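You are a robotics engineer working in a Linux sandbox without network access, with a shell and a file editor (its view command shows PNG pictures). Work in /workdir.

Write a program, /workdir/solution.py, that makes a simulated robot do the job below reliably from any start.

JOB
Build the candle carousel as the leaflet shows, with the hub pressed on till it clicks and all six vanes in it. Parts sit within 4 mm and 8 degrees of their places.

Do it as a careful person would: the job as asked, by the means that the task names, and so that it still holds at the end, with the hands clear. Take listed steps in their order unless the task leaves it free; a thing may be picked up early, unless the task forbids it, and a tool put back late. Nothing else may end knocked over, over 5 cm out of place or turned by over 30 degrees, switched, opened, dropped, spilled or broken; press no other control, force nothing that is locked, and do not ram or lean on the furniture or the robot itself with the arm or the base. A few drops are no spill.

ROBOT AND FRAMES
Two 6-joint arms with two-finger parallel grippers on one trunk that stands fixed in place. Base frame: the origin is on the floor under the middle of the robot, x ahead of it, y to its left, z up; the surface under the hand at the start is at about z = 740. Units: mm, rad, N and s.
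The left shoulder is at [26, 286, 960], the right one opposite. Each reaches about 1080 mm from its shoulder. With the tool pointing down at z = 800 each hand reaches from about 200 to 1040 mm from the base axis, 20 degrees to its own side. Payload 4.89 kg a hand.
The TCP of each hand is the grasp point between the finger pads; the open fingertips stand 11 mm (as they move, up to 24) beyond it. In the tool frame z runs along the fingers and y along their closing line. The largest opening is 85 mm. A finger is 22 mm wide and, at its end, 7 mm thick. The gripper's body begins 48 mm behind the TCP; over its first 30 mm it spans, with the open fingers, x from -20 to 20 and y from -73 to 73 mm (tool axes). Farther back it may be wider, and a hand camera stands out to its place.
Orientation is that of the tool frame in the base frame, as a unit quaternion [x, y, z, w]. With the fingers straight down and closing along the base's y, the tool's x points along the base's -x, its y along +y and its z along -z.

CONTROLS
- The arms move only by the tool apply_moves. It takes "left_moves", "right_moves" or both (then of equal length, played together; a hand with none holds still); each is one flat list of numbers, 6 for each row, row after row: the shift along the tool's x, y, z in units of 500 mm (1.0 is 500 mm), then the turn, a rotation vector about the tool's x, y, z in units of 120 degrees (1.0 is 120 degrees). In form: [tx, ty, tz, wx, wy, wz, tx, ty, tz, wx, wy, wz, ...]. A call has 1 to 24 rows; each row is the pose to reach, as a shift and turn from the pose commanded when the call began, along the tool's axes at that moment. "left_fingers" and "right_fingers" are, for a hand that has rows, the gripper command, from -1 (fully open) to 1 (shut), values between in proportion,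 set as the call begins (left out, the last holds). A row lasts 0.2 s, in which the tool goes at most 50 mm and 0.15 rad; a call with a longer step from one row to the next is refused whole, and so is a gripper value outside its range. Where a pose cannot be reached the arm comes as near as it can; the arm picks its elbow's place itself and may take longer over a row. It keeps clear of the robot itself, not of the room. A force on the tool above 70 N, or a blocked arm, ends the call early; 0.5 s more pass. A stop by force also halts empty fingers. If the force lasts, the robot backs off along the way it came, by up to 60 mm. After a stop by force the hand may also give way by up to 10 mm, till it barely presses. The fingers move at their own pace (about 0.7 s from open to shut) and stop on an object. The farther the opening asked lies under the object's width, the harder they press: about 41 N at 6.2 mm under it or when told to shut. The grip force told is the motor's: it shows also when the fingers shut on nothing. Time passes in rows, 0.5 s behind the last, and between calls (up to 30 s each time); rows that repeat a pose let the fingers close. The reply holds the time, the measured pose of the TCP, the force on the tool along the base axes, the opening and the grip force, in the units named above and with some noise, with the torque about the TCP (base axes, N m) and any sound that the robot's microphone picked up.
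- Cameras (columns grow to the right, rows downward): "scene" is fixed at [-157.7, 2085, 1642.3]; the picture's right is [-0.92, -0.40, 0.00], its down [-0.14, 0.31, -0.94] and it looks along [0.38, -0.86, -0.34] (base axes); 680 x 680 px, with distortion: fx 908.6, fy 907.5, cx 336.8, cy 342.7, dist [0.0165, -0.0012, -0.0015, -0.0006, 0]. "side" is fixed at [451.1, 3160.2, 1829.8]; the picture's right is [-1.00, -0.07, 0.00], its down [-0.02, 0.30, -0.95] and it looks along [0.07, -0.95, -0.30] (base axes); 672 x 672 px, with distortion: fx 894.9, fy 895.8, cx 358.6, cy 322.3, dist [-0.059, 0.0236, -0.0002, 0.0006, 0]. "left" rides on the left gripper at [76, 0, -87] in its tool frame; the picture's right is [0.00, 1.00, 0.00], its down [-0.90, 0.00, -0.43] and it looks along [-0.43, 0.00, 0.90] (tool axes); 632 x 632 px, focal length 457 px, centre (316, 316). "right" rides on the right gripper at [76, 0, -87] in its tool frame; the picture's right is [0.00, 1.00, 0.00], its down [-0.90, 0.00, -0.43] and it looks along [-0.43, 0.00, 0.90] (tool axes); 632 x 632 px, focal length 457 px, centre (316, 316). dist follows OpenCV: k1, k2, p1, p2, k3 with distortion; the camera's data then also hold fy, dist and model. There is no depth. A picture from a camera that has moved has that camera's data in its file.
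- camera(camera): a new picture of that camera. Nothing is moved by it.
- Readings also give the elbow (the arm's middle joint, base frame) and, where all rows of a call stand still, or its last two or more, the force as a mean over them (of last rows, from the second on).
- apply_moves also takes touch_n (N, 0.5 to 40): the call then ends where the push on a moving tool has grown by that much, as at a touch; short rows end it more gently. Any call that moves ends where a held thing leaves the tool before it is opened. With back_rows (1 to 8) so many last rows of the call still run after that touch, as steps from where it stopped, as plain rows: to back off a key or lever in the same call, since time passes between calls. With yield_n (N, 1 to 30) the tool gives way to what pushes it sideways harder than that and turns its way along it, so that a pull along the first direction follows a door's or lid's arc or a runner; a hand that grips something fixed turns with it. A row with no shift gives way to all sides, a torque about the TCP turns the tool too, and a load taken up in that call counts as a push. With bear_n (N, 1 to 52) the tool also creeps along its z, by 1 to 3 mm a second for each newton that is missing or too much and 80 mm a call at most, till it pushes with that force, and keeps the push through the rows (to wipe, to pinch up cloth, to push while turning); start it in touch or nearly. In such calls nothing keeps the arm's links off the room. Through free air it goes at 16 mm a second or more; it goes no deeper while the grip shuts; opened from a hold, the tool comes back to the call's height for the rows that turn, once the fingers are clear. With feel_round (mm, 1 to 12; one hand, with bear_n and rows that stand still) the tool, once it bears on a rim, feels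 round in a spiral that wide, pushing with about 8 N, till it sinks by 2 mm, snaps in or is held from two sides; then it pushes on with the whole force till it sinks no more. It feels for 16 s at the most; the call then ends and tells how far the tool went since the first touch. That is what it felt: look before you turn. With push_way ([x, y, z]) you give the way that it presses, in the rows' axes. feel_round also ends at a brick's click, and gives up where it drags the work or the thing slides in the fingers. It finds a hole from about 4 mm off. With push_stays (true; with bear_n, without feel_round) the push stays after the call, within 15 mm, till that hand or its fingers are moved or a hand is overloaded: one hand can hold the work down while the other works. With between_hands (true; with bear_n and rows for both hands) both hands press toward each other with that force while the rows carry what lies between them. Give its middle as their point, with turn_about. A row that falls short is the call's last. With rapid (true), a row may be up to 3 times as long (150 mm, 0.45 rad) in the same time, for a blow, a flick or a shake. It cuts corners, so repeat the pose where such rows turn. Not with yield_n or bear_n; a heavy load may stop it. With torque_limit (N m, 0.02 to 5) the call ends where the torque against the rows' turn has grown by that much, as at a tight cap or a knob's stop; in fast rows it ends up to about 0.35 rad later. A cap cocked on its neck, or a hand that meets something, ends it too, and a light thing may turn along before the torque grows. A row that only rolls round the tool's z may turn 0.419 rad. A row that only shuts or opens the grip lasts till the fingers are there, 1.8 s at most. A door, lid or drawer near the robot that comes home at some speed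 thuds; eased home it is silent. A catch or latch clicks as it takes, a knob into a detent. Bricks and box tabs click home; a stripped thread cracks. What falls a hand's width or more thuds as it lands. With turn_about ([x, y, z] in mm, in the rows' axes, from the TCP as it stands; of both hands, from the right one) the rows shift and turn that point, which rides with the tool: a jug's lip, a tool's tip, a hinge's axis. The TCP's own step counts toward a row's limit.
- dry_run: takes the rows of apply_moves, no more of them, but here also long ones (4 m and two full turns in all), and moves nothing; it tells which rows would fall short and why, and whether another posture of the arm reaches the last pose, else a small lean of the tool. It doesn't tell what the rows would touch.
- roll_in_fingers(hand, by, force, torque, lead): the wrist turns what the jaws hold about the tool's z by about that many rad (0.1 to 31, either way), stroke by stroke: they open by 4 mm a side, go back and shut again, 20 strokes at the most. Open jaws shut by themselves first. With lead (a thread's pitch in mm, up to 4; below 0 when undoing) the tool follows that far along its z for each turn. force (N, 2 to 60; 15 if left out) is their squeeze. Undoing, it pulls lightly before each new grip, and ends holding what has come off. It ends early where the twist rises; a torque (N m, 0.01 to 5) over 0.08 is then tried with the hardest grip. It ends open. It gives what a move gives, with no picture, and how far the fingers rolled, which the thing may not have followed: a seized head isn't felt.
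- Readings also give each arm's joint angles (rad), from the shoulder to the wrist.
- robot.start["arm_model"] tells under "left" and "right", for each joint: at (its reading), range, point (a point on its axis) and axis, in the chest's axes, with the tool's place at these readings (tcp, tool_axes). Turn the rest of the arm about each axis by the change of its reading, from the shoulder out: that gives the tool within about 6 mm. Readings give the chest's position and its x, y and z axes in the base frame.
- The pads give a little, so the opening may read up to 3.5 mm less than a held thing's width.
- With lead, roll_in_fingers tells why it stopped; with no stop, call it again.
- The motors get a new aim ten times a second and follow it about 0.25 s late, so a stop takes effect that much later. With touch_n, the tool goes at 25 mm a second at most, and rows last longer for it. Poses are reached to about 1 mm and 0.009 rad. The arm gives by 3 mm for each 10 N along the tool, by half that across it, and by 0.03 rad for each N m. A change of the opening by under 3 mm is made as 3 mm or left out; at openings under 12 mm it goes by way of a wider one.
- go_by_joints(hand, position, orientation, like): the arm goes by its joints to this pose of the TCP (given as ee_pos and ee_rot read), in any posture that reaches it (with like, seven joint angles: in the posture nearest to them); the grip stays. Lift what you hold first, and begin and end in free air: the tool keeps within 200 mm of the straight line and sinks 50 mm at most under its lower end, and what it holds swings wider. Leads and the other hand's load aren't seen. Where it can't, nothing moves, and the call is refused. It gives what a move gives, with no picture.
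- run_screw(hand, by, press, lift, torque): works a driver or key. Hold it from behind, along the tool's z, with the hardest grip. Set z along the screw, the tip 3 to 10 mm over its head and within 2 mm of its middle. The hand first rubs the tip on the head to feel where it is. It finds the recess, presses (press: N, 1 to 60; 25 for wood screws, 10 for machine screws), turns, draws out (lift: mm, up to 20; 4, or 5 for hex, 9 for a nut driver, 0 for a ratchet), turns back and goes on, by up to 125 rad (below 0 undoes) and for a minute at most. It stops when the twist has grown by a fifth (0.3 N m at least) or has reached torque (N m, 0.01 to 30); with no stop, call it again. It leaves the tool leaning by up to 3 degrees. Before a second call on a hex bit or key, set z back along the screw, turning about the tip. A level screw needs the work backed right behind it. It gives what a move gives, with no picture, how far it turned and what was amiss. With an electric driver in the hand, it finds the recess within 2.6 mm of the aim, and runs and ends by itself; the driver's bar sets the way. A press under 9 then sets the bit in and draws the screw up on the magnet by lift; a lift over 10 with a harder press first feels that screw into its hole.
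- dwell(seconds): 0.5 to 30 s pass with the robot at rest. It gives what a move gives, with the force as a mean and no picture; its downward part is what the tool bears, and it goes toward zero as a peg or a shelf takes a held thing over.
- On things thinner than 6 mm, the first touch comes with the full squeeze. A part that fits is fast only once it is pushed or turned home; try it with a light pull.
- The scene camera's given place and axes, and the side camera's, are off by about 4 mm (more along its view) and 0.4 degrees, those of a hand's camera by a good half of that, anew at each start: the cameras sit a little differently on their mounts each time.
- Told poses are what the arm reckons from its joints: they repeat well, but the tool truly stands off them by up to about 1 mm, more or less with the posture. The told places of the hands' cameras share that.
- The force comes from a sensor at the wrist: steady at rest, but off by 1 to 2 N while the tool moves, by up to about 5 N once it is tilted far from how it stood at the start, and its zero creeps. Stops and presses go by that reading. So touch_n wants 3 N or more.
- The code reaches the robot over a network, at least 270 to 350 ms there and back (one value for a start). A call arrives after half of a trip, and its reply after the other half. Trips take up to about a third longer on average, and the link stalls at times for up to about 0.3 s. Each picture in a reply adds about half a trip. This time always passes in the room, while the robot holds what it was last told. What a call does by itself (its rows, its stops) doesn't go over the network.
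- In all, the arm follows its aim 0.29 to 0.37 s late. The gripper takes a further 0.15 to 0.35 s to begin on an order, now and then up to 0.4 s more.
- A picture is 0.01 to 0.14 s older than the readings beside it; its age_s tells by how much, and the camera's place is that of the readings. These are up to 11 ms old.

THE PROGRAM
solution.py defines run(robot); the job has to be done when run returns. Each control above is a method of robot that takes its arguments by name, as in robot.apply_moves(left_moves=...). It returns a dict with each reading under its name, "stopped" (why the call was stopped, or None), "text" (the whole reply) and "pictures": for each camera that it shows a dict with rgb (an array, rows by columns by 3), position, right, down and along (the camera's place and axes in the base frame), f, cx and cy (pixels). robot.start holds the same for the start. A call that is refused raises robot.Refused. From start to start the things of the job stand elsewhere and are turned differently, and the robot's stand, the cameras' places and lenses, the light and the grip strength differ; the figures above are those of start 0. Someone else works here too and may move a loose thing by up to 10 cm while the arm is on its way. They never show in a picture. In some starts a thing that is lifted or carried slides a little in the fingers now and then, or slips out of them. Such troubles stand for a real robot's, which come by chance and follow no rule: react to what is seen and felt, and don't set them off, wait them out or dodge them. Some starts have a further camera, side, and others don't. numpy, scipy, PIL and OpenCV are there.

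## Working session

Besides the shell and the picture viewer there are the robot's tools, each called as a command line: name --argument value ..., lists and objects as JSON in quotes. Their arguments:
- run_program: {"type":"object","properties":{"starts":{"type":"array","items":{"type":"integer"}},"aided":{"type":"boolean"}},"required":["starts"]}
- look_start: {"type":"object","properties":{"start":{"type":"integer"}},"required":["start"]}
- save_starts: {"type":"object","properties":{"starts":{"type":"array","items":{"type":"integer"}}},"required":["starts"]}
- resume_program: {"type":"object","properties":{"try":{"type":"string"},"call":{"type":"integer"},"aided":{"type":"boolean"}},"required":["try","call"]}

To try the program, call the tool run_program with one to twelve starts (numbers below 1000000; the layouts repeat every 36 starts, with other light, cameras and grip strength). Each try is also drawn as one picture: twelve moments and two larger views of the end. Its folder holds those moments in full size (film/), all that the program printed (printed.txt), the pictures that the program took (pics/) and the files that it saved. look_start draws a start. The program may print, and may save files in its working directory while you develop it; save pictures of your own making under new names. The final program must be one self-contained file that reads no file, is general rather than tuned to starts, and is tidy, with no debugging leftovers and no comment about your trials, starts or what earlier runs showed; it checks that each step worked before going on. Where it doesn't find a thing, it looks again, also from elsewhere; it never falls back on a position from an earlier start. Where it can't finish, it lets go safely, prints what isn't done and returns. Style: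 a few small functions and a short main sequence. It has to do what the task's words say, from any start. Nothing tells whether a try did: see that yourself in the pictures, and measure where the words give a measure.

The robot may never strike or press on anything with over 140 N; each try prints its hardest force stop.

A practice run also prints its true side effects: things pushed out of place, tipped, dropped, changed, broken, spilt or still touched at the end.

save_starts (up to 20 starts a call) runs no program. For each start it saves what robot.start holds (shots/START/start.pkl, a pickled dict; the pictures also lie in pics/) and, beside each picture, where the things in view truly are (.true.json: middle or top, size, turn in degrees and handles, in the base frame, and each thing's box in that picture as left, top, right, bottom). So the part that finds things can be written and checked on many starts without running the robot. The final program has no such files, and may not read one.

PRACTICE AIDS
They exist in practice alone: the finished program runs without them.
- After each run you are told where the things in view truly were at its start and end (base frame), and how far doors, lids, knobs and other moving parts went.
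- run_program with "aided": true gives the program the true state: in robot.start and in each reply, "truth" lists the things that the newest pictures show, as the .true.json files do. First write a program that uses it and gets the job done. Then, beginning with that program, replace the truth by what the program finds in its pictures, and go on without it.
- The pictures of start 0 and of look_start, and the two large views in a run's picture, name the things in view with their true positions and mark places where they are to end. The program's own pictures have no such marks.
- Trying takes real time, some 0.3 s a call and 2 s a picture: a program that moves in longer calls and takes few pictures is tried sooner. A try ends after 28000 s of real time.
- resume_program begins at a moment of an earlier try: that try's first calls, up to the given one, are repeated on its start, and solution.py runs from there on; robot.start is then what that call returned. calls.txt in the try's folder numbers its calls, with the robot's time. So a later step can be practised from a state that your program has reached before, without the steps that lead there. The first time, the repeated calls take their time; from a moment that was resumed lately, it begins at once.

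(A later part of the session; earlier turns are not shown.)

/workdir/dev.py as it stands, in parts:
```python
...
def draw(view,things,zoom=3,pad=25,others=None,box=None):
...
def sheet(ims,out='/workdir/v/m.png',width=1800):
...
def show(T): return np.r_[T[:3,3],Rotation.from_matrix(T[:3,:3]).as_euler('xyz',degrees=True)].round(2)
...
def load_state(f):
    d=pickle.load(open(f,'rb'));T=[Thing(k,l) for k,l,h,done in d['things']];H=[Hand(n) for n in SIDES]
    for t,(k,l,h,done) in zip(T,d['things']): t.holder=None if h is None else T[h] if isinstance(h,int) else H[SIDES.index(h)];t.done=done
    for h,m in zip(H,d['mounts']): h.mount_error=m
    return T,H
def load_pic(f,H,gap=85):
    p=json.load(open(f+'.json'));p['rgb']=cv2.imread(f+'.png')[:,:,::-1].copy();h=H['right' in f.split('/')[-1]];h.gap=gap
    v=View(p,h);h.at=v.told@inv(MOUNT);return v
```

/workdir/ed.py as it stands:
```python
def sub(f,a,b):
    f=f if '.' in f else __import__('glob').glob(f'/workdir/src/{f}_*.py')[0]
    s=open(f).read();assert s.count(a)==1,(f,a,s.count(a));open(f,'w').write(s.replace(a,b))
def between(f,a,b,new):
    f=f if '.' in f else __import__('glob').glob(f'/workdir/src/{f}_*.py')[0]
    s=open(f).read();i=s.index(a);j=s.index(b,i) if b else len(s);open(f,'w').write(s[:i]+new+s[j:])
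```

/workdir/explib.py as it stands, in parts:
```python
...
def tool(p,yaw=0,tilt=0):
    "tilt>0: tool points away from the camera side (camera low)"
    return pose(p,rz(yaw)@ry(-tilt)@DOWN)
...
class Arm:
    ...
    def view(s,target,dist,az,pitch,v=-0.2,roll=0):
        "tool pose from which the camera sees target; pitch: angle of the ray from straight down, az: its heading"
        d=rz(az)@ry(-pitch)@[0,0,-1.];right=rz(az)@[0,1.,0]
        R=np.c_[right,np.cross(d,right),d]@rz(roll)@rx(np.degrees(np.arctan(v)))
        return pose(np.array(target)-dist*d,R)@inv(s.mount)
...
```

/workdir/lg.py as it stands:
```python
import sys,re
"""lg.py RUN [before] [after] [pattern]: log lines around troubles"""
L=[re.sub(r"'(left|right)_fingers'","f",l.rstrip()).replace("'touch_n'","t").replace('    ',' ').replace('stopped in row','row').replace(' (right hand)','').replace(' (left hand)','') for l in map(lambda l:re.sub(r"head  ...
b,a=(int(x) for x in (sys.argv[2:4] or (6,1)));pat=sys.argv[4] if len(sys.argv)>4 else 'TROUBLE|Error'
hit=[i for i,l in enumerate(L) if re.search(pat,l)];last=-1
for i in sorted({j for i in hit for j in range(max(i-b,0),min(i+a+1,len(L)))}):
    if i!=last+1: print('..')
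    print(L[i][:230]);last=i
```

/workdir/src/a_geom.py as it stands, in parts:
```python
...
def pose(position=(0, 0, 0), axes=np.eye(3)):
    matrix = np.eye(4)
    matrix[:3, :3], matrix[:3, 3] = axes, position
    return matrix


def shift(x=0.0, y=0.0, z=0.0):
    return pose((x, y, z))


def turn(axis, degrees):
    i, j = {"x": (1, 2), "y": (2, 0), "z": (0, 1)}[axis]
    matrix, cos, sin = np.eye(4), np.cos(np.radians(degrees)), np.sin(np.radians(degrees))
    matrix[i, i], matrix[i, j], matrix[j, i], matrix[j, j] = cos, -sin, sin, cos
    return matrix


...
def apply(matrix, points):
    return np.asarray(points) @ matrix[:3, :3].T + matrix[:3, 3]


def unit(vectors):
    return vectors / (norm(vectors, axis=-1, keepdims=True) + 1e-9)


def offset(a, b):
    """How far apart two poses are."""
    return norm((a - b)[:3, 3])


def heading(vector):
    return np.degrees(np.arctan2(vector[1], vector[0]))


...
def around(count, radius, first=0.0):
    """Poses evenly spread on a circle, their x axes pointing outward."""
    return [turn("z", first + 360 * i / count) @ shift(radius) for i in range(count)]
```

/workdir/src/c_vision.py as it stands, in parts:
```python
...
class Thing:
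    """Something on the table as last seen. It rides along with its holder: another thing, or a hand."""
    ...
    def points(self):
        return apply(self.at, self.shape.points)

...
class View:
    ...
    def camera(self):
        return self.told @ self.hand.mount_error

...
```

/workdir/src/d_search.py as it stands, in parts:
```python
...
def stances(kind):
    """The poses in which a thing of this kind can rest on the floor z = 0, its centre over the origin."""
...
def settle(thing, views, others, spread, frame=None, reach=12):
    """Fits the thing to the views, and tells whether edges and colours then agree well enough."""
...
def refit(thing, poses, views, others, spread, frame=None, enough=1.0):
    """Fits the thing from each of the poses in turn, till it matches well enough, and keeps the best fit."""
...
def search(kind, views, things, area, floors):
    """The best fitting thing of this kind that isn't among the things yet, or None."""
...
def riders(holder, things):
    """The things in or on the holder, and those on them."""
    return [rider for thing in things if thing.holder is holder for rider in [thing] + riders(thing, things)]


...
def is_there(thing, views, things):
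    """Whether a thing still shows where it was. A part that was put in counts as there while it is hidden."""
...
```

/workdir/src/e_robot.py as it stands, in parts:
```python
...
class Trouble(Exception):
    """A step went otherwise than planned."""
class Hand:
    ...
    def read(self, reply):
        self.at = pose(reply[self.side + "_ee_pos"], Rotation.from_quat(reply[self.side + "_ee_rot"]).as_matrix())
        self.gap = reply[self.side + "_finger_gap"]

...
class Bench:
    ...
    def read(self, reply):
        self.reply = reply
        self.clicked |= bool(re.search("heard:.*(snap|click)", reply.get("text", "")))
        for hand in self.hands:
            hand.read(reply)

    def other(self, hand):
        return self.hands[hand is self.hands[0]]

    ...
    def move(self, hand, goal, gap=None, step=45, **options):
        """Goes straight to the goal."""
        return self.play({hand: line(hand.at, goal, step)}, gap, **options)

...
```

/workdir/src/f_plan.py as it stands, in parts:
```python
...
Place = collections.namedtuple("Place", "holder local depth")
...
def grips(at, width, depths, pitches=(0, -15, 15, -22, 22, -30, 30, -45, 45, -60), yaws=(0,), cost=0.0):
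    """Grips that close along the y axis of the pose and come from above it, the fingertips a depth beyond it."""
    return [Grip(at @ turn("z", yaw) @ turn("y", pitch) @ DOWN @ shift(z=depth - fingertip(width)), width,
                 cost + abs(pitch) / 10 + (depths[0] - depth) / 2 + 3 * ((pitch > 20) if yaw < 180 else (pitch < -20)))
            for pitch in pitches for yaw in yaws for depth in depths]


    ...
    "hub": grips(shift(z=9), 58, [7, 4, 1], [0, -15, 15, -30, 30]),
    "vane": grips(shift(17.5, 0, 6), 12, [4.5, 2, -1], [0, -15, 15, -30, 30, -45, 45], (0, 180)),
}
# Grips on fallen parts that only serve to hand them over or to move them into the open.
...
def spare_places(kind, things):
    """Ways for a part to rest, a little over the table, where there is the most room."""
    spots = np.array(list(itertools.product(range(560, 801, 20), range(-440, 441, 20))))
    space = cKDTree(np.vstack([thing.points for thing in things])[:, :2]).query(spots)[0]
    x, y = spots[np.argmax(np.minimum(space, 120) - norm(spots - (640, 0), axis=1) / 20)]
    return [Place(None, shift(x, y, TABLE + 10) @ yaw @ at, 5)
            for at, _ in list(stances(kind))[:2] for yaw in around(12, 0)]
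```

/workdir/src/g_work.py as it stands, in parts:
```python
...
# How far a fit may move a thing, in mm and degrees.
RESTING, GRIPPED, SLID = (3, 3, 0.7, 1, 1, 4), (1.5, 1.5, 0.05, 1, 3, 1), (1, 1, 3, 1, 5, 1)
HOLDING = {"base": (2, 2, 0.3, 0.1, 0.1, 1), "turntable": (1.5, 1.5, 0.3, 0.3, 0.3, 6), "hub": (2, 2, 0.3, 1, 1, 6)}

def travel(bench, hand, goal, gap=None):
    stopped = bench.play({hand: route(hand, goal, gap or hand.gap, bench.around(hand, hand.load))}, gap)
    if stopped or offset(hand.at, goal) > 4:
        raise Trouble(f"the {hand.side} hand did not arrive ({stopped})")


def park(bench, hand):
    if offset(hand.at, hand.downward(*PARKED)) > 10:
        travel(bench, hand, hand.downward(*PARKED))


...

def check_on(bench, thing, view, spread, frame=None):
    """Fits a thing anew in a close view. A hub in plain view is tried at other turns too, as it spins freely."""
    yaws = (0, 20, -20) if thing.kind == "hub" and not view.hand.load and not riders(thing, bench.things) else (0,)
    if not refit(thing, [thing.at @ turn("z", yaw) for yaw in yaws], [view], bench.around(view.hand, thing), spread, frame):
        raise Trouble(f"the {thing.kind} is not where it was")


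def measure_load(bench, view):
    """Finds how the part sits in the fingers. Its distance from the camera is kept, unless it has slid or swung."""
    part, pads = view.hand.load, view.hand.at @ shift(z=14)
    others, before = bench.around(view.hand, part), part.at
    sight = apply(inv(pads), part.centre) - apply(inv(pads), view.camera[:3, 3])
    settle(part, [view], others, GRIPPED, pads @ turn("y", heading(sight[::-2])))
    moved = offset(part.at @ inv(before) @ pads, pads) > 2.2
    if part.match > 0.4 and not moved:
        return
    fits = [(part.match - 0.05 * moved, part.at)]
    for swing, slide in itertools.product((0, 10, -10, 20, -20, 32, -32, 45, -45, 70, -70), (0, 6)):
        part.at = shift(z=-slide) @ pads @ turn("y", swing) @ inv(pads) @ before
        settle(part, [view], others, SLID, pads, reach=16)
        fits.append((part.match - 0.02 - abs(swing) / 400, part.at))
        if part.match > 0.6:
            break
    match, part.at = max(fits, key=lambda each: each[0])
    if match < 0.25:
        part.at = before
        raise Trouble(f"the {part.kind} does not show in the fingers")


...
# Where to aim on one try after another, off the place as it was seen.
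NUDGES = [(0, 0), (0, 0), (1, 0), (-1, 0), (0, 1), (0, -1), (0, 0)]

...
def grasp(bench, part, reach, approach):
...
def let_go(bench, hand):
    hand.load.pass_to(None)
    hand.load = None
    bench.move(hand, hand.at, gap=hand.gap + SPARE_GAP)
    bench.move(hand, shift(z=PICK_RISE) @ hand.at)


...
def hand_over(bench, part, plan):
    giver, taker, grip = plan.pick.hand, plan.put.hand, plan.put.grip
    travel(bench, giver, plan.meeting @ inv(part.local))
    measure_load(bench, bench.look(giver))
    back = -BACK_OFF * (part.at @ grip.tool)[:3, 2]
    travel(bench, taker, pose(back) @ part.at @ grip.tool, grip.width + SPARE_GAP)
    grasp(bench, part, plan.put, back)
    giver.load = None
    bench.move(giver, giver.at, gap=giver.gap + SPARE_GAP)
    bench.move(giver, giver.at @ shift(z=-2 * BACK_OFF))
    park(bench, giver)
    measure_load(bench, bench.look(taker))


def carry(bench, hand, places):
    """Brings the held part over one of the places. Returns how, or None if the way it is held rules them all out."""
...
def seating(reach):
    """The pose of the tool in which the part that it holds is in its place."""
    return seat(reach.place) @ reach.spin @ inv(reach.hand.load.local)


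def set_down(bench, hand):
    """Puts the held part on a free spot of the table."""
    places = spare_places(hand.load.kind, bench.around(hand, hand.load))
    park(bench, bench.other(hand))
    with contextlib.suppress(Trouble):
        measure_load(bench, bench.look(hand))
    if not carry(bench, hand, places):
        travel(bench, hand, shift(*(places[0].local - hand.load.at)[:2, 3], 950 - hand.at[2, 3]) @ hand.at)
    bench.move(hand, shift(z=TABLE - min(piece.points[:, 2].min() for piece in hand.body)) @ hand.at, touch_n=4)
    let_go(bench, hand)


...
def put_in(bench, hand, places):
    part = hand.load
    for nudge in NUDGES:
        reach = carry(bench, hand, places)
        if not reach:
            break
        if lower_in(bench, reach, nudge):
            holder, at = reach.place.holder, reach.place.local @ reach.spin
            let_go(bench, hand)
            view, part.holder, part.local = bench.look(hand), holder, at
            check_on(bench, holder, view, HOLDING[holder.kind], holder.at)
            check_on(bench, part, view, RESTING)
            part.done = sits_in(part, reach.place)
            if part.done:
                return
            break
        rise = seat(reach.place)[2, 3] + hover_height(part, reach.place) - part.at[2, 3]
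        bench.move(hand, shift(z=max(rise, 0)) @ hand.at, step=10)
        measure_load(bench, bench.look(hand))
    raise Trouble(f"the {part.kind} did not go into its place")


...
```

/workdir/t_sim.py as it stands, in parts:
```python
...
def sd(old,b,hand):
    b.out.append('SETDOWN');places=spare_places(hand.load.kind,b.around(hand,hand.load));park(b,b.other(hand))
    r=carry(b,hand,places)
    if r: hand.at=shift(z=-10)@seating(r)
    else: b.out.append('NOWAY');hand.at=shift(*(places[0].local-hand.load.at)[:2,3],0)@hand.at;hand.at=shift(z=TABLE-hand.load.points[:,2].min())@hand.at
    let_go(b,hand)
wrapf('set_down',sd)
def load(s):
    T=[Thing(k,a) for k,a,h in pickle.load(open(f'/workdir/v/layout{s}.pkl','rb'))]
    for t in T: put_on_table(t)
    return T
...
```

```bash
cd /workdir && cat >> dev.py <<'E'
def pictures(run):
    """call number -> picture stem"""
    calls=[int(l.split()[0]) for l in open(f'/workdir/runs/{run}/calls.txt') if 'camera' in l]
    P=[f[:-4] for f in sorted(glob.glob(f'/workdir/runs/{run}/pics/*.png'),key=lambda f:int(f.split('/')[-1].split('_')[0])) if not f.split('/')[-1].startswith('000')]
    return dict(zip(calls[::-1],P[::-1]))
E
cat > t_seated.py <<'E'
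from dev import *
import re,sys
for run in sys.argv[1:]:
    P=pictures(run);prev=None
    for f in sorted(glob.glob(f'runs/{run}/state*.pkl'),key=lambda f:int(re.findall(r'state(\d+)',f)[0])):
        n=int(re.findall(r'state(\d+)',f)[0]);T,H=load_state(f)
        new=[t for i,t in enumerate(T) if t.done and prev is not None and len(prev)==len(T) and not prev[i]];prev=[t.done for t in T]
        if len(new)!=1 or n not in P: continue
        t=new[0];k=t.kind;gap={'vane':26,'candle':28,'post':31,'tree':39,'snowman':33,'yoke':38,'hub':72,'turntable':26}[k]
        v=load_pic(P[n],H,gap);seats=[t.holder.at@s for s in SEATS[k][1]];s=min(seats,key=lambda s:offset(s,t.at))
        if k!='vane': s=s@turn('z',heading((inv(s)@t.at)[:,0]))
        out=[]
        for spread,fr in ((RESTING,None),((.7,.7,1.5,1.5,1.5,3),s)):
            t.at=s;settle(t,[v],[o for o in T if o is not t],spread,fr);out.append(f'{t.match:.2f} {show(inv(s)@t.at).round(1)}')
        print(run[4:],n,k,*out,sep=' | ')
E
python3 t_seated.py 015_start4 014_start4 013_start4 013_start2
```

```text
start4 | 312 | vane | 0.81 [1.1 0.  0.5 0.5 1.5 0.1] | 0.84 [ 0.3 -0.1 -0.1 -0.2  2.5  0.1]
start4 | 366 | vane | 0.64 [0.1 0.3 0.7 0.7 2.4 0. ] | 0.65 [ 0.6  0.3 -0.6  0.7  2.1  0. ]
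start4 | 393 | vane | 0.62 [ 0.5 -0.1 -0.4  0.6 -0.4  0.2] | 0.72 [ 0.5  0.1 -0.1  1.1  2.1 -0.1]
start4 | 411 | vane | 0.62 [ 0.4 -0.   0.4  0.8  1.9  0. ] | 0.64 [ 0.8  0.  -0.6  0.8  1.6  0. ]
start4 | 427 | vane | 0.53 [-2.6  0.1 -0.6 -0.3 -0.9  0.6] | 0.56 [ 0.5 -0.  -0.4 -0.8  1.3  0.4]
start4 | 257 | yoke | 0.65 [ 0.3  0.1 -0.2 -0.1 -0.1 -0. ] | 0.65 [ 0.3  0.1 -0.2 -0.1 -0.1 -0. ]
start4 | 277 | hub | 0.78 [ 0.8  0.6  0.2 -0.4  0.2 -0. ] | 0.78 [ 0.8  0.6  0.2 -0.4  0.3 -0. ]
start4 | 312 | tree | 0.00 [ 0.  0. -0.  0.  0.  0.] | 0.00 [ 0.  0. -0.  0.  0.  0.]
start4 | 373 | vane | 0.86 [ 0.4  0.1  0.2  0.9  1.8 -0.2] | 0.88 [ 0.3  0.  -0.   0.4  2.4 -0.2]
start4 | 35 | turntable | 0.79 [-0.2  0.4 -0.8  0.1  0.1 -0. ] | 0.80 [-0.2  0.3 -1.   0.1  0.1 -0. ]
start4 | 50 | snowman | 0.54 [ 1.3  0.2  0.1  0.4 -0.  -1.7] | 0.53 [ 0.7  0.3  0.8  0.4  0.2 -1.2]
start4 | 67 | tree | 0.72 [-0.1 -0.1  0.9 -0.4  0.7 -0. ] | 0.72 [-0.3 -0.2  1.2 -0.3  0.5 -0. ]
start4 | 112 | tree | 0.58 [-0.2  0.8  0.7 -0.2  0.9  0.7] | 0.60 [-0.2  0.8  0.7 -0.2  1.   0.5]
start4 | 127 | candle | 0.91 [ 1.  -0.  -0.   0.   0.  -0.3] | 0.88 [ 0.2  0.2  0.2  0.2  0.6 -0.2]
start4 | 142 | candle | 0.91 [ 0.8  0.   0.  -0.1  0.1 -0.1] | 0.91 [ 0.2  0.1  0.1 -0.1  0.5 -0.1]
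start4 | 157 | candle | 0.79 [-0.4  0.3  0.  -0.   0.2 -0. ] | 0.78 [-0.1  0.2 -0.  -0.1  0.   0.1]
start4 | 175 | candle | 0.76 [-0.6  0.2  0.2  0.2  0.2  1.1] | 0.75 [-0.4 -0.   0.6 -0.2 -0.1  0.7]
start4 | 191 | post | 0.68 [ 0.4  0.4 -0.   0.1  0.1 -0.1] | 0.68 [ 0.3  0.3  0.   0.1  0.2 -0.1]
start4 | 206 | post | 0.58 [ 0.3  0.5 -0.2 -0.1 -0.   1.3] | 0.58 [ 0.3  0.4 -0.5 -0.1  0.   1. ]
start4 | 221 | post | 0.72 [-0.4 -0.1  0.2 -0.1 -0.1  0.2] | 0.72 [-0.4 -0.1  0.4 -0.1 -0.2  0.2]
start4 | 236 | post | 0.69 [-0.2 -0.1  0.2 -0.2 -0.1 -0.4] | 0.69 [-0.2 -0.1  0.7 -0.2 -0.2 -0.2]
start4 | 257 | yoke | 0.64 [-0.9 -0.1 -0.2 -0.   0.1  0. ] | 0.64 [-0.9 -0.1 -0.2 -0.   0.   0. ]
start2 | 35 | turntable | 0.84 [-0.2  0.2 -0.7  0.   0.  -0. ] | 0.84 [-0.1  0.2 -0.9  0.   0.  -0. ]
start2 | 51 | snowman | 0.49 [0.1 0.9 0.4 0.4 0.7 0.5] | 0.48 [-0.1  0.7  1.   0.2  0.7  0. ]
start2 | 92 | tree | 0.69 [ 0.4 -0.2  1.1 -0.   0.6 -0.8] | 0.69 [ 0.1 -0.2  1.5  0.   0.5 -0.4]
start2 | 115 | tree | 0.64 [ 0.1  0.9  0.7 -0.1  0.3 -0.1] | 0.64 [-0.   0.9  0.8 -0.2  0.2  0.1]
start2 | 130 | candle | 0.84 [ 0.2 -0.1 -0.1 -0.  -0.1  0. ] | 0.84 [ 0.2 -0.1 -0.2 -0.1 -0.  -0. ]
start2 | 145 | candle | 0.86 [ 0.   0.3  0.3 -0.1  0.2  0.1] | 0.87 [-0.1  0.2  0.6 -0.2 -0.   0.1]
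start2 | 160 | candle | 0.82 [-0.2  0.6  0.   0.   0.   0.2] | 0.82 [-0.2  0.5 -0.  -0.1 -0.   0.2]
start2 | 176 | candle | 0.76 [-0.7  0.4  0.1  0.1  0.1 -0.4] | 0.79 [-0.2  0.   1.   0.2  0.1 -0.4]
start2 | 191 | post | 0.65 [-0.7 -0.2  0.2  0.1 -0.1  0.5] | 0.65 [-0.5 -0.1  0.2  0.1 -0.2  0.3]
start2 | 206 | post | 0.64 [-0.3 -0.2  0.2 -0.1 -0.2  1.3] | 0.64 [-0.2 -0.1  0.4 -0.  -0.2  0.8]
start2 | 221 | post | 0.64 [-0.1 -0.3  0.4 -0.   0.2  1.6] | 0.65 [-0.1 -0.2  0.8  0.   0.1  0.9]
start2 | 244 | post | 0.74 [-0.6 -0.3  0.4 -0.1 -0.4  0. ] | 0.74 [-0.5 -0.3  0.7 -0.  -0.5  0.1]
```

```bash
cd /workdir && python3 lg.py 015_start4 0 200 '== install' | grep -v ' err ' | cut -c1-150 | sed -n 131,175p | grep -v 'hub' ; cat > t_two.py <<'E'
from dev import *
P=pictures('015_start4');T,H=load_state('runs/015_start4/state312.pkl')
def mk(v): return pose(v[:3],Rotation.from_euler('xyz',v[3:],degrees=True).as_matrix())
for a,b,p in ((10,17,(559.2,1.1,1040.5,-41.2,-3.9,-141.2)),(45,51,(661.2,-200.2,1040.8,-36.6,-0.1,0.3)),(98,104,(561.8,0.3,1041.8,-46.3,-11.8,-150.2))):
    while b+278 not in P: b+=1
    va=load_pic(P[a+278],H,26);vb=load_pic(P[b+278],H,12);tool=vb.told@inv(MOUNT)
    t=Thing('vane',mk(p));print('prior',show(inv(tool)@t.at))
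    for V in ([va,vb],[vb],[va]):
        t.at=mk(p);m=fit(t,V,[],(3,3,3,2,2,2));print(len(V),round(m,2),show(inv(tool)@t.at))
E
python3 t_two.py
```

```text
[103 750s] mv l 24  (420.2 559.5 1100.8) F(0.9 -0.6 0.2) gap 40.8
[104 751s] mv l 1  (420.0 560.3 1099.8) F(0.9 0.2 -0.1) gap 40.8
[105 751s]   fit#57 vane 0.69  d (0.4 0.1 0.1 -0.7 0.1 0.2) at (561.6 0.5 1041.5 -46.8 -11.9 -149.9)
[106 756s] mv r 16  (771.7 70.6 999.0) F(0.5 0.5 -0.2) gap 12.0
[107 756s]   fit#58 vane 0.61  d (-0.0 0.1 -0.0 0.4 0.0 -0.1) at (769.9 94.0 970.5 0.0 -0.0 -87.8)
[108 758s] mv r 1 {t: 5} (772.8 69.8 983.4) F(0.1 0.6 0.2) gap 12.0
[109 758s]   fit#60 vane 0.59  d (0.0 -0.0 -0.0 -0.3 -0.2 0.0) at (770.8 93.2 955.0 -0.3 0.2 -86.7)
[110 760s] mv r 1 {t: 5} (770.5 69.3 978.0) F(0.2 0.8 0.0) gap 12.0
[111 760s]   fit#62 vane 0.61  d (-0.0 -0.0 -0.0 -0.1 -0.0 0.0) at (769.4 92.5 950.1 0.1 0.3 -88.8)
[112 764s] mv r 9 {t: 5} (769.9 70.3 959.9) F(0.4 -0.2 3.2) gap 12.0
[113 765s] mv r 1 {f: 0.39} (769.9 70.5 957.9) F(0.8 0.5 -0.3) gap 26.1
[114 767s] mv r 2  (770.0 70.4 1017.3) F(0.2 0.5 -0.3) gap 26.1
[115 767s]   fit#65 vane 0.62  d (0.1 -0.5 -0.1 -0.4 -0.6 0.2) at (770.0 92.8 932.3 0.5 -0.4 -87.6)
[115 767s] == install ('vane',)
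[115 767s] plan vane (570.4 404.4 762.1 -5.0 -0.6 -0.2) 0.2s left w12 (18 0 31 180 0 180) cost 3.5; left w12 (18 0 31 180 0 180) cost 2.5;
[116 773s] mv r 24  (443.3 -553.8 1108.7) F(0.7 0.1 -0.3) gap 26.1
[117 775s] mv r 4  (420.5 -559.7 1099.9) F(0.8 0.0 -0.3) gap 26.1
[118 779s] mv l 14 {f: 0.39} (587.8 407.9 852.3) F(0.3 0.1 0.4) gap 26.1
[119 779s]   fit#66 vane 0.66  d (0.7 -0.4 -0.3 1.3 -0.2 -0.0) at (571.1 404.1 761.6 -3.6 -0.8 -0.3)
[120 783s] mv l 3 {t: 5} (588.5 406.0 793.8) F(-0.6 0.1 0.4) gap 26.1
[121 785s] mv l 1 {f: 1.0} (588.5 406.0 793.9) F(-0.1 -0.4 0.2) gap 12.0
[122 787s] mv l 4  (588.9 406.3 853.4) F(0.3 -0.1 -0.8) gap 12.0
[123 787s]   fit#67 vane 0.58  d (0.5 -0.8 0.5 -0.3 0.5 0.3) at (570.8 404.3 821.8 -3.4 -0.2 -0.7)
[124 793s] mv l 22  (766.3 149.6 1003.9) F(0.7 0.2 0.3) gap 12.0
[125 793s]   fit#68 vane 0.65  d (0.0 -0.1 0.0 -0.0 0.2 0.3) at (767.4 132.2 971.9 0.1 0.2 91.8)
[126 795s] mv l 1 {t: 5} (768.7 151.7 986.3) F(0.3 0.0 0.0) gap 12.0
[127 795s]   fit#70 vane 0.69  d (0.0 0.0 0.0 0.1 -0.1 0.0) at (770.5 134.2 954.4 -0.5 0.0 92.7)
[128 797s] mv l 1 {t: 5} (768.4 152.5 981.0) F(0.2 0.3 0.1) gap 12.0
[129 797s]   fit#72 vane 0.71  d (0.1 0.0 0.1 0.0 -0.0 0.1) at (769.6 134.8 949.4 -0.1 0.6 92.2)
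[130 801s] mv l 9 {t: 5} (768.5 152.5 963.2) F(0.4 0.4 1.4) gap 12.0 STOP row 9: touch
[131 802s] mv l 1 {f: 0.39} (768.5 152.5 963.2) F(0.4 0.3 0.0) gap 26.1
[132 804s] mv l 2  (767.7 152.5 1023.3) F(0.2 -0.1 0.0) gap 26.1
[133 804s]   fit#75 vane 0.62  d (-0.0 0.4 -1.2 -1.9 0.7 -0.0) at (769.6 134.8 932.7 0.6 2.6 92.3)
[133 804s] == install ('vane',)
[133 804s] plan vane (570.3 450.3 762.4 -4.8 -0.6 -0.1) 0.3s left w12 (18 0 31 180 0 180) cost 3.2; left w12 (18 0 31 180 0 180) cost 4.0;
[134 810s] mv l 19 {f: 0.39} (589.3 451.9 851.9) F(0.2 0.0 0.5) gap 26.1
[135 810s]   fit#76 vane 0.68  d (0.4 -0.2 -0.3 0.7 -0.4 -0.1) at (570.7 450.2 761.7 -4.1 -1.0 -0.2)
prior [-15.36  -0.2   32.62 179.89  15.07   0.07]
2 0.58 [-14.46   0.2   35.61 178.05  16.7   -0.04]
1 0.82 [ -13.87    0.15   37.78 -179.87   19.35    0.07]
1 0.75 [-15.39  -0.22  32.55 179.95  15.12   0.04]
prior [  17.36   -0.19   31.6   179.94   -0.25 -179.83]
2 0.65 [  17.03   -0.37   32.28  179.86   -0.02 -179.94]
1 0.69 [  17.37   -0.59   31.68 -179.62   -0.62 -179.57]
1 0.67 [  17.4    -0.19   31.57 -179.86   -0.19 -179.83]
prior [-15.03   0.35  32.46 179.74  14.88   0.15]
2 0.73 [ -14.85    0.24   32.2  -179.86   15.24    0.07]
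1 0.8 [-14.89   0.24  32.26 179.99  15.17   0.04]
1 0.74 [-14.89   0.25  32.25 179.95  15.06   0.2 ]
```

```bash
cd /workdir && cat > t_free.py <<'E'
from dev import *
import re,sys
def mk(v): return pose(v[:3],Rotation.from_euler('xyz',v[3:],degrees=True).as_matrix())
for run in sys.argv[1:]:
    P=pictures(run);L=open(f'runs/{run}/log.txt').read().split('\n')
    S=sorted(int(re.findall(r'state(\d+)',f)[0]) for f in glob.glob(f'runs/{run}/state*.pkl'));base=0 if S[0]==19 else S[0]
    gap=85;shut=False;out=collections.defaultdict(list);kind=None
    for l in L:
        if m:=re.search(r'plan (\w+)',l): kind=m[1]
        if m:=re.search(r' mv .* gap (\S+)',l):
            if 'fingers' in l: shut="': 1.0" in l
            if shut: gap=float(m[1])
        m=re.search(r'\[(\d+) .*fit#(\d+) (\w+) .* at \((.*)\)',l)
        if not m or m[3]!=kind or not shut or int(m[1])+base not in P: continue
        n=int(m[1])+base;T,H=load_state(f'runs/{run}/state{max(s for s in S if s<=n)}.pkl');v=load_pic(P[n],H,gap)
        t=Thing(kind,mk(np.array(list(map(float,m[4].split())))));O=[o for o in T if o.done or o.kind=='base'];pads=v.hand.at@shift(z=14);b=t.at
        sight=apply(inv(pads),t.centre)-apply(inv(pads),v.camera[:3,3])
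        settle(t,[v],O,GRIPPED,pads@turn('y',heading(sight[::-2])));m1,a1=t.match,t.at
        t.at=b;settle(t,[v],O,SLID,pads,reach=16);d=apply(inv(pads),t.at[:3,3])-apply(inv(pads),a1[:3,3])
        out[kind].append((int(m[2]),m1,t.match-m1,d[0],d[2]))
    for k,r in out.items():
        r=np.array(r);print(run[4:],k,len(r),'gain',r[:,2].mean().round(2),r[:,2].max().round(2),'dx,dz',r[:,3:].mean(0).round(1),r[:,3:].std(0).round(1),[(int(x[0]),*map(float,x[1:].round(2))) for x in r if x[2]>.05][:5])
E
export OMP_NUM_THREADS=1 OPENBLAS_NUM_THREADS=1; python3 t_free.py 015_start4 013_start4 > v/a.txt & python3 t_free.py 014_start4 013_start2 013_start1 > v/b.txt; wait; cat v/a.txt v/b.txt
```

```text
start4 vane 17 gain 0.02 0.05 dx,dz [-0.4  0.6] [0.3 0.6] [(21, 0.67, 0.05, -0.67, 1.71)]
start4 turntable 3 gain 0.0 0.0 dx,dz [ 0.1 -0.1] [0.1 0.1] []
start4 snowman 3 gain 0.0 0.01 dx,dz [ 0.  -0.1] [0.1 0.4] []
start4 tree 7 gain 0.02 0.03 dx,dz [ 0.2 -0.6] [0.2 0.2] []
start4 candle 12 gain 0.0 0.01 dx,dz [ 0. -0.] [0.1 0.1] []
start4 post 12 gain 0.0 0.0 dx,dz [-0.   0.1] [0.  0.1] []
start4 yoke 5 gain -0.0 0.0 dx,dz [-0.  0.] [0. 0.] []
start4 hub 2 gain 0.0 0.0 dx,dz [ 0. -0.] [0. 0.] []
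start4 yoke 5 gain 0.03 0.04 dx,dz [-0.5  1. ] [0.1 0.2] []
start4 hub 4 gain 0.0 0.0 dx,dz [-0.  0.] [0. 0.] []
start4 vane 6 gain 0.03 0.13 dx,dz [ 0.1 -0.1] [0.2 0.2] [(27, 0.52, 0.13, -0.26, 0.19)]
start2 turntable 3 gain -0.0 0.0 dx,dz [-0.1  0.1] [0.1 0.2] []
start2 snowman 3 gain 0.01 0.02 dx,dz [-0.1  0.3] [0.1 0.3] []
start2 tree 9 gain 0.02 0.04 dx,dz [ 0.1 -0.6] [0.  0.2] []
start2 candle 12 gain -0.0 0.02 dx,dz [0.2 0. ] [0.5 0.2] []
start2 post 15 gain 0.0 0.0 dx,dz [-0.  0.] [0.  0.1] []
start2 yoke 21 gain -0.0 0.0 dx,dz [ 0. -0.] [0. 0.] []
start1 turntable 3 gain 0.0 0.0 dx,dz [0. 0.] [0. 0.] []
start1 snowman 3 gain 0.01 0.02 dx,dz [ 0.  -0.2] [0.1 0.3] []
start1 tree 6 gain 0.01 0.04 dx,dz [ 0.1 -0.5] [0.  0.1] []
start1 candle 12 gain 0.0 0.01 dx,dz [ 0. -0.] [0.  0.1] []
start1 post 12 gain 0.0 0.0 dx,dz [-0.  0.] [0.  0.1] []
start1 yoke 23 gain 0.0 0.04 dx,dz [ 0. -0.] [0.1 0.1] []
```

```bash
cd /workdir && cat > t_ray.py <<'E'
from dev import *
P=pictures('015_start4');T,H=load_state('runs/015_start4/state312.pkl');O=[t for t in T if t.done]
def mk(v): return pose(v[:3],Rotation.from_euler('xyz',v[3:],degrees=True).as_matrix())
ims=[]
for n,p in ((51,(660.9,-200.3,1041.4,-36.2,0.2,-0.1)),(53,(788.9,104.0,972.7,0.0,-0.3,-28.3)),(84,(788.6,103.8,948.8,-0.2,-0.1,-27.8)),(125,(767.4,132.2,971.9,0.1,0.2,91.8)),(129,(769.6,134.8,949.4,-0.1,0.6,92.2))):
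    v=load_pic(P[n+278],H,12);tool=v.hand.at;t=Thing('vane',mk(p));pads=tool@shift(z=14);b=t.at;r=[]
    sight=apply(inv(pads),t.centre)-apply(inv(pads),v.camera[:3,3]);ray=unit(t.centre-v.camera[:3,3])
    for d in (-4,-3,-2,-1,0,1,2):
        t.at=pose(d*ray)@b;fr=pads@turn('y',heading(sight[::-2]));m=fit(t,[v],O,GRIPPED,fr);q=show(inv(tool)@t.at);r.append(f'{m:.2f}({q[0]:.1f} {q[2]:.1f} {q[4]:.1f})')
        if d==0 and n in (53,125): ims.append(draw(v,[t],3,others=O+[t],box=(230,230,400,520)))
    print(n,*r)
sheet(ims)
E
python3 t_ray.py
```

```text
51 0.56(19.4 26.3 -2.6) 0.53(19.6 28.2 -2.0) 0.59(19.0 29.2 -1.6) 0.65(18.3 30.2 -1.0) 0.68(17.7 31.1 -0.8) 0.67(17.1 32.1 -0.5) 0.61(16.5 33.1 -0.2)
53 0.53(19.1 27.8 0.5) 0.56(18.7 28.7 0.4) 0.54(18.9 29.2 -1.3) 0.60(18.3 30.2 -0.9) 0.64(17.8 31.2 -0.7) 0.66(17.3 32.3 -0.5) 0.62(16.7 33.3 -0.1)
84 0.61(20.3 27.0 -2.7) 0.63(19.8 28.0 -2.5) 0.62(19.3 29.1 -2.3) 0.64(18.4 30.1 -1.6) 0.67(17.9 31.1 -1.3) 0.66(17.4 32.1 -1.0) 0.62(16.8 33.1 -0.7)
125 0.49(20.7 27.6 -2.2) 0.57(20.1 28.6 -1.7) 0.64(19.4 29.7 -1.2) 0.69(18.8 30.7 -0.9) 0.68(18.3 31.7 -0.7) 0.68(17.8 32.7 -0.4) 0.65(17.2 33.7 -0.0)
129 0.55(20.7 27.7 -2.1) 0.60(20.1 28.7 -1.7) 0.66(19.4 29.8 -1.2) 0.70(18.9 30.8 -0.9) 0.74(18.4 31.9 -0.6) 0.73(17.8 32.9 -0.3) 0.69(17.2 33.9 0.1)
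```

View /workdir/v/m.png

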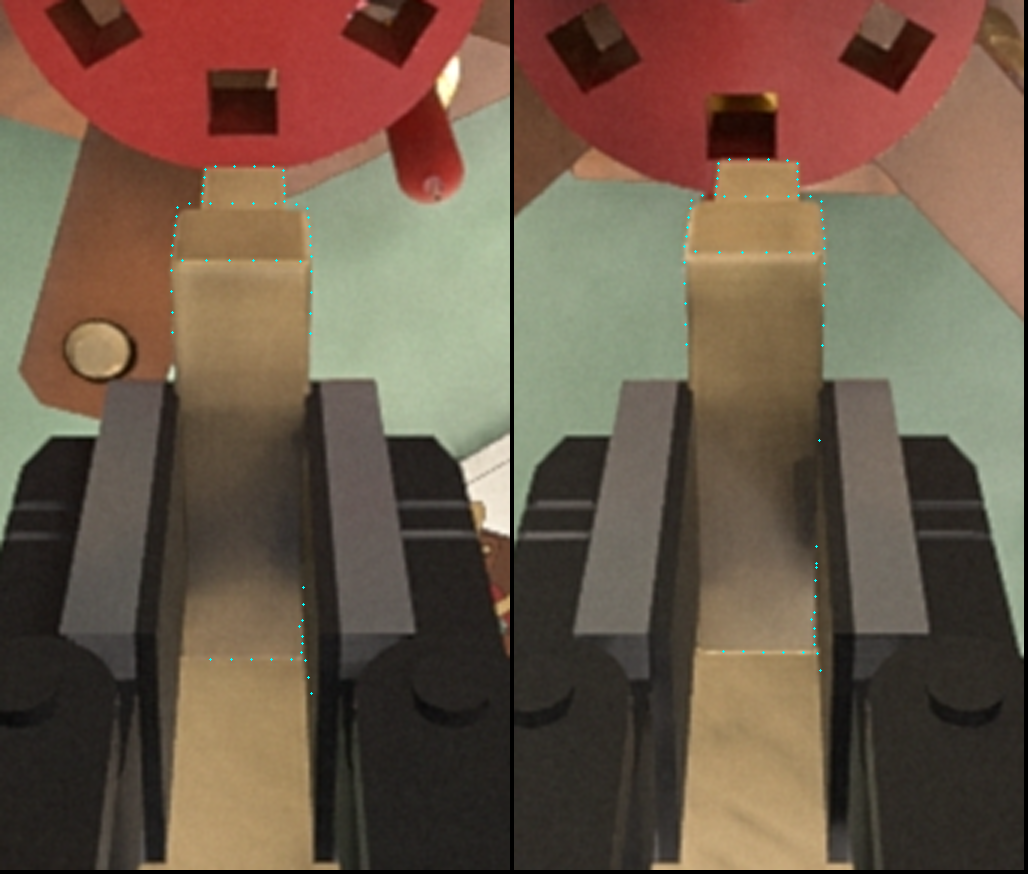

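```bash
cd /workdir && grep -E '^\[(11[01]|112|12[89]|130|13[3-9]|14[0-9]) ' runs/015_start4/log.txt | grep -v err | cut -c1-140; python3 lg.py 014_start4 0 200 '== install \(.vane' | grep -v ' err ' | cut -c1-140 | tail -28
```

```text
[110 760s]    mv r 1 {'touch_n': 5} (770.5 69.3 978.0) F(0.2 0.8 0.0) gap 12.0  
[111 760s]   fit#62 vane 0.61  d (-0.0 -0.0 -0.0 -0.1 -0.0 0.0) at (769.4 92.5 950.1 0.1 0.3 -88.8)
[111 760s]   fit#63 hub 0.57  d (-0.2 -0.2 0.0 -0.3 -0.0 -1.3) at (769.2 112.9 914.7 -0.3 -0.1 -30.0)
[112 764s]    mv r 9 {'touch_n': 5} (769.9 70.3 959.9) F(0.4 -0.2 3.2) gap 12.0  
[128 797s]    mv l 1 {'touch_n': 5} (768.4 152.5 981.0) F(0.2 0.3 0.1) gap 12.0  
[129 797s]   fit#72 vane 0.71  d (0.1 0.0 0.1 0.0 -0.0 0.1) at (769.6 134.8 949.4 -0.1 0.6 92.2)
[129 797s]   fit#73 hub 0.71  d (-0.3 -0.2 0.0 -0.2 -0.1 -0.0) at (770.5 114.3 914.5 -0.5 -0.5 -27.8)
[130 801s]    mv l 9 {'touch_n': 5} (768.5 152.5 963.2) F(0.4 0.4 1.4) gap 12.0 STOP stopped in row 9 (left hand): touch
[133 804s]   fit#74 hub 0.79  d (0.0 -0.1 0.0 0.0 -0.0 0.0) at (770.5 114.2 914.5 -0.5 -0.5 -27.7)
[133 804s]   fit#75 vane 0.62  d (-0.0 0.4 -1.2 -1.9 0.7 -0.0) at (769.6 134.8 932.7 0.6 2.6 92.3)
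[133 804s] == install ('vane',)
[133 804s] plan vane (570.3 450.3 762.4 -4.8 -0.6 -0.1) 0.3s left w12 (18 0 31 180 0 180) cost 3.2; left w12 (18 0 31 180 0 180) cost 4.0;
[134 810s]    mv l 19 {'left_fingers': 0.39} (589.3 451.9 851.9) F(0.2 0.0 0.5) gap 26.1  
[135 810s]   fit#76 vane 0.68  d (0.4 -0.2 -0.3 0.7 -0.4 -0.1) at (570.7 450.2 761.7 -4.1 -1.0 -0.2)
[136 814s]    mv l 3 {'touch_n': 5} (587.5 452.0 793.1) F(0.2 -0.1 0.5) gap 26.1  
[137 816s]    mv l 1 {'left_fingers': 1.0} (587.5 452.0 793.1) F(0.1 -0.3 0.6) gap 12.0  
[138 818s]    mv l 4  (587.7 452.2 853.0) F(1.0 -0.2 0.1) gap 12.0  
[139 818s]   fit#77 vane 0.59  d (-0.4 -0.8 -0.3 -1.0 0.4 0.2) at (570.9 450.3 822.1 -3.0 -0.8 -0.5)
[140 823s]    mv l 18  (801.4 134.7 1002.0) F(0.4 0.3 0.5) gap 12.0  
[141 823s]   fit#78 vane 0.60  d (0.1 0.0 0.1 0.4 2.0 0.1) at (787.2 124.8 971.2 -1.4 2.0 32.4)
[141 823s]   fit#79 hub 0.76  d (0.1 -0.4 0.0 -0.1 0.2 0.0) at (770.4 113.8 914.5 -0.6 -0.3 -27.7)
[142 825s]    mv l 1 {'touch_n': 5} (801.4 134.1 985.7) F(0.5 0.2 0.5) gap 12.0  
[143 825s]   fit#80 vane 0.66  d (-0.0 0.0 -0.0 0.2 0.0 0.0) at (787.1 124.2 954.5 -0.6 0.8 32.3)
[143 825s]   fit#81 hub 0.76  d (-0.2 -0.0 -0.0 0.1 0.2 -0.1) at (770.2 113.8 914.5 -0.5 -0.1 -27.8)
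[144 827s]    mv l 1 {'touch_n': 5} (801.4 133.7 980.2) F(0.0 -0.1 0.2) gap 12.0  
[145 827s]   fit#82 vane 0.66  d (0.1 -0.0 0.1 -0.0 -0.0 0.0) at (787.4 124.8 949.5 -0.2 0.1 32.3)
[145 827s]   fit#83 hub 0.73  d (0.0 0.1 0.1 0.1 0.1 -0.1) at (770.3 113.9 914.6 -0.4 -0.1 -27.8)
[146 831s]    mv l 9 {'touch_n': 5} (801.2 133.9 963.2) F(0.6 0.0 1.3) gap 12.0 STOP stopped in row 9 (left hand): touch
[147 832s]    mv l 1 {'left_fingers': 0.39} (801.2 133.9 963.2) F(0.4 0.3 0.2) gap 26.1  
[148 834s]    mv l 2  (800.9 133.9 1023.2) F(-0.1 0.2 0.0) gap 26.1  
[149 834s]   fit#84 hub 0.72  d (0.2 -0.4 0.0 -0.0 -0.1 0.0) at (770.3 113.5 914.7 -0.4 -0.2 -27.8)
[149 834s]   fit#85 vane 0.53  d (-2.6 -0.9 0.1 0.2 -0.9 0.6) at (784.9 123.0 932.0 -0.6 -0.6 32.8)
[149 834s] == install ('vane',)
[149 834s] plan vane (570.3 496.1 762.2 -5.1 -0.9 0.0) 0.3s left w12 (18 -0 31 180 0 -0) cost 5.4; left w12 (18 -0 31 180 0 -0) cost 3.7;
[128 725s]   fit#57 vane 0.73  d (-0.0 -0.0 -0.0 -0.1 -0.2 0.0) at (753.7 101.8 971.6 -0.2 0.0 -146.5)
[128 725s]   fit#58 hub 0.73  d (0.1 -0.1 0.0 0.0 0.0 0.0) at (769.9 112.7 914.9 -0.2 -0.1 -26.4)
[129 727s] mv r 1 {t: 5} (735.8 89.1 986.7) F(0.3 0.5 0.5) gap 12.0
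[130 727s]   fit#59 vane 0.71  d (-0.0 -0.1 -0.0 -0.1 -0.1 0.1) at (753.8 101.7 954.9 0.1 -0.0 -146.5)
[130 727s]   fit#60 hub 0.76  d (-0.2 0.1 -0.0 0.1 -0.1 -0.4) at (769.7 112.9 914.9 -0.1 -0.1 -26.8)
[131 729s] mv r 1 {t: 5} (734.5 89.5 981.9) F(0.4 -0.1 0.0) gap 12.0
[132 729s]   fit#61 vane 0.72  d (0.0 0.1 0.0 0.1 0.2 -0.0) at (752.6 102.1 950.5 0.2 -0.2 -147.0)
[132 729s]   fit#62 hub 0.74  d (0.1 -0.1 -0.0 0.0 0.1 0.5) at (769.8 112.8 914.9 -0.1 -0.1 -26.3)
[133 733s] mv r 9 {t: 5} (735.0 88.9 964.9) F(0.8 0.3 0.3) gap 12.0 STOP row 9: touch
[134 734s] mv r 1 {f: 0.39} (735.0 88.9 964.9) F(0.7 0.3 0.3) gap 26.1
[135 736s] mv r 2  (734.7 88.9 1024.9) F(0.6 0.3 -0.6) gap 26.1
[136 736s]   fit#63 vane 0.86  d (-0.4 -0.2 -1.4 0.3 -2.0 -0.2) at (752.9 101.4 933.1 1.0 1.8 -146.5)
[136 736s] == install ('vane',)
[136 736s] plan vane (545.7 598.8 746.9 -80.3 -4.6 -6.0) 0.0s NONE
[136 736s] plan vane (545.7 598.8 746.9 -80.3 -4.6 -6.0) 1.1s left w26 (-7 -20 -1 90 0 180) cost 2.7; right w12 (24 -0 31 180 15 -0) cost 4.
[137 743s] mv r 24  (446.6 -554.9 1109.2) F(0.6 -0.1 0.3) gap 26.1
[138 745s] mv r 4  (420.3 -559.8 1100.6) F(0.4 0.1 0.0) gap 26.1
[139 748s] mv l 13 {f: 0.06} (536.7 598.3 826.4) F(0.4 -0.1 0.4) gap 39.3
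[140 748s]   fit#64 vane 0.66  d (0.4 -0.1 -0.3 -0.4 -0.2 0.1) at (546.0 598.6 746.4 -80.8 -4.8 -5.9)
[141 752s] mv l 3 {t: 5} (537.6 597.6 765.6) F(-0.1 -0.3 0.0) gap 39.3
[142 754s] mv l 1 {f: 1.0} (537.6 597.6 765.6) F(0.2 -0.6 0.4) gap 27.6
[143 756s] mv l 4  (537.8 597.7 825.4) F(0.3 -0.3 0.0) gap 27.6
[144 756s]   fit#65 vane 0.35  d (0.1 -1.1 -1.1 0.2 -36.7 0.1) at (547.4 597.4 812.9 -89.9 -41.5 -5.8)
[145 762s] mv l 23  (553.0 9.8 1052.2) F(-0.9 -1.1 2.4) gap 27.6
[146 762s]   fit#66 vane 0.40  d (-0.1 -0.0 -0.1 0.2 -0.2 0.0) at (557.3 0.4 1041.0 -46.1 -10.7 -149.3)
[147 768s] mv r 20 {f: 0.39} (562.4 -64.2 1105.9) F(0.6 0.9 0.0) gap 26.1
[148 768s] TROUBLE the vane is not where it was
[148 768s]   fit#67 vane 0.02 LOW d (-0.9 -3.4 -0.3 -0.4 0.4 -4.3) at (558.8 -7.2 1039.7 -46.0 -11.2 -153.7)
```

```bash
cd /workdir && cat > v/e.py <<'E'
from ed import *
sub('g','RESTING, GRIPPED, SLID = (3, 3, 0.7, 1, 1, 4), (1.5, 1.5, 0.05, 1, 3, 1), (1, 1, 3, 1, 5, 1)\n',
 'RESTING, SEATED = (3, 3, 0.7, 1, 1, 4), (0.7, 0.7, 1.5, 1.5, 1.5, 3)\nGRIPPED, SLID = (1.5, 1.5, 0.05, 1, 3, 1), (1, 1, 3, 1, 5, 1)\n')
between('g','def check_on','def measure_load','''def check_on(bench, thing, view, spread, frame=None):
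    """Fits a thing anew in a close view; a hub in plain view is tried at other turns too, as it spins freely.

    A part that was put in stays where it was if too little of it shows.
    """
    before, others = thing.at, bench.around(view.hand, thing)
    yaws = (0, 20, -20) if thing.kind == "hub" and not view.hand.load and not riders(thing, others) else (0,)
    if not refit(thing, [before @ turn("z", yaw) for yaw in yaws], [view], others, spread, frame):
        thing.at = before
        if not (thing.done and is_there(thing, [view], others)):
            raise Trouble(f"the {thing.kind} is not where it was")


''')
between('g','    moved = offset(part.at @ inv(before)','    match, part.at = max(','''    steady = part.match > 0.4 and offset(part.at @ inv(before) @ pads, pads) < 2.2
    fits = [(part.match + (0.05 if steady else -0.03), part.at)]
    for swing, slide in itertools.product((0, 10, -10, 20, -20, 32, -32, 45, -45, 70, -70), (0, 6)):
        part.at = shift(z=-slide) @ pads @ turn("y", swing) @ inv(pads) @ before
        settle(part, [view], others, SLID, pads, reach=16)
        fits.append((part.match - abs(swing) / 400, part.at))
        if steady or part.match > 0.6:
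            break
''')
sub('g','NUDGES = [(0, 0), (0, 0), (1, 0), (-1, 0), (0, 1), (0, -1), (0, 0)]','NUDGES = [(0, 0), (-0.8, 0), (0.8, 0), (0, 0), (0, 0.8), (0, -0.8), (-1.6, 0), (1.6, 0), (0, 0)]')
sub('g','''    grasp(bench, part, plan.put, back)
    giver.load = None
    bench.move(giver, giver.at, gap=giver.gap + SPARE_GAP)
''','''    giver.load_gap = 0
    grasp(bench, part, plan.put, back)
    giver.load = None
    bench.move(giver, giver.at, gap=plan.pick.grip.width + SPARE_GAP)
''')
sub('g','            check_on(bench, part, view, RESTING)\n            part.done','            check_on(bench, part, view, SEATED, part.at)\n            part.done')
sub('g','''        travel(bench, hand, shift(*(places[0].local - hand.load.at)[:2, 3], 950 - hand.at[2, 3]) @ hand.at)
''','''        x, y, _ = apply(places[0].local, hand.load.shape.centre) - hand.load.centre
        travel(bench, hand, shift(x, y, 950 - hand.at[2, 3]) @ hand.at)
''')
sub('f','''    "vane": grips(shift(17.5, 0, 6), 12, [4.5, 2, -1], [0, -15, 15, -30, 30, -45, 45], (0, 180)),
''','''    "vane": [grip for yaw, cost in ((0, 0), (180, 4))
             for grip in grips(shift(17.5, 0, 6), 12, [4.5, 2, -1], [0, -15, 15, -30, 30, -45, 45], [yaw], cost)],
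''')
sub('f','range(560, 801, 20), range(-440, 441, 20)','range(600, 821, 20), range(-460, 461, 20)')
sub('f','norm(spots - (640, 0), axis=1) / 20','norm(spots - (680, 0), axis=1) / 20')
sub('f','for at, _ in list(stances(kind))[:2] for yaw','for at, _ in stances(kind) for yaw')
E
python3 v/e.py 2>&1 || PYTHONPATH=$PYTHONPATH:. python3 v/e.py; grep -n "load_gap" src/*.py
```

```text
src/e_robot.py:20:        self.mount_error, self.load, self.load_gap = np.eye(4), None, 0
src/e_robot.py:134:            if hand.load and hand.gap < 0.4 * hand.load_gap:
src/g_work.py:113:    hand.load, hand.load_gap = part, hand.gap
src/g_work.py:157:    giver.load_gap = 0
```

```bash
cd /workdir && python3 - <<'E'
from ed import *
sub('f','''    """Ways for a part to rest, a little over the table, where there is the most room."""''','''    """For each way in which a part can rest, places a little over the table where there is the most room."""''')
between('f','    return [Place(None, shift(x, y, TABLE + 10)',None,'''    return [[Place(None, shift(x, y, TABLE + 10) @ yaw @ at, 5) for yaw in around(12, 0)] for at, _ in stances(kind)]


''')
between('g','    places = spare_places','    park(bench, bench.other(hand))\n    with','    ways = spare_places(hand.load.kind, bench.around(hand, hand.load))\n')
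sub('g','''    if not carry(bench, hand, places):
        x, y, _ = apply(places[0].local,''','''    if not any(carry(bench, hand, places) for places in ways):
        x, y, _ = apply(ways[0][0].local,''')
between('t_sim.py',"    r=carry(b,hand,places)","    let_go(b,hand)","""    r=next(filter(None,(carry(b,hand,p) for p in places)),None)
    if r: hand.at=shift(z=-10)@seating(r)
    else: b.out.append('NOWAY');hand.at=shift(*(apply(places[0][0].local,hand.load.shape.centre)-hand.load.centre)[:2],0)@hand.at;hand.at=shift(z=TABLE-hand.load.points[:,2].min())@hand.at
""")
E
tail -8 src/f_plan.py; export OMP_NUM_THREADS=1 OPENBLAS_NUM_THREADS=1; (python3 t_sim.py 10 11 12 1 > v/a.txt & python3 t_sim.py 20 4 30 34 > v/b.txt; wait); cat v/a.txt v/b.txt
```

```text
def spare_places(kind, things):
    """For each way in which a part can rest, places a little over the table where there is the most room."""
    spots = np.array(list(itertools.product(range(600, 821, 20), range(-460, 461, 20))))
    space = cKDTree(np.vstack([thing.points for thing in things])[:, :2]).query(spots)[0]
    x, y = spots[np.argmax(np.minimum(space, 120) - norm(spots - (680, 0), axis=1) / 20)]
    return [[Place(None, shift(x, y, TABLE + 10) @ yaw @ at, 5) for yaw in around(12, 0)] for at, _ in stances(kind)]


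10 [854.  56.] 33s cpu 556s H27:3> vaR15:4 vaL0:5 vaL0:8 vaL-15:6 vaL-15:9 vaL-15:12 LIMIT-3 LIMIT-3
11 [704.  21.] 29s cpu 625s H27:2> vaR15:3 H8:6> vaR0:2 H27:3> vaR15:6 H8:6> vaR0:5 vaL0:5 vaL0:6
12 [750.  -9.] 46s cpu 595s H8:6> vaR0:2 H8:6> vaR0:2 vaL0:3 vaL0:5 vaL0:6 SETDOWN H27:1> vaR15:6
1 [817. -21.] 29s cpu 600s H27:2> vaR15:3 H27:5> vaR15:4 H8:6> vaR-15:5 H27:2> vaR-15:4 vaL0:10 LIMIT-3 LIMIT-3 vaL-15:8
20 [808. -22.] 38s cpu 599s H27:1> vaR15:4 H27:2> vaL15:4 H8:6> vaR0:7 vaL0:7 vaL-15:6 TURN30l:4 vaL0:8
4 [770. 114.] 30s cpu 609s H8:6> vaL0:1 H8:6> vaL0:2 H27:2> vaR15:5 vaL0:4 vaL0:6 vaL0:6
30 [780. -66.] 83s cpu 613s H27:2> vaR15:3 H8:6> vaR0:2 vaR0:3 vaL0:7 vaL-15:8 SETDOWN H8:6> vaR0:7
34 [773. -61.] 30s cpu 579s H8:6> vaR0:1 H8:6> vaR0:2 vaR0:3 vaR0:5 vaL-15:8 TURN30r:5 vaL0:7
```

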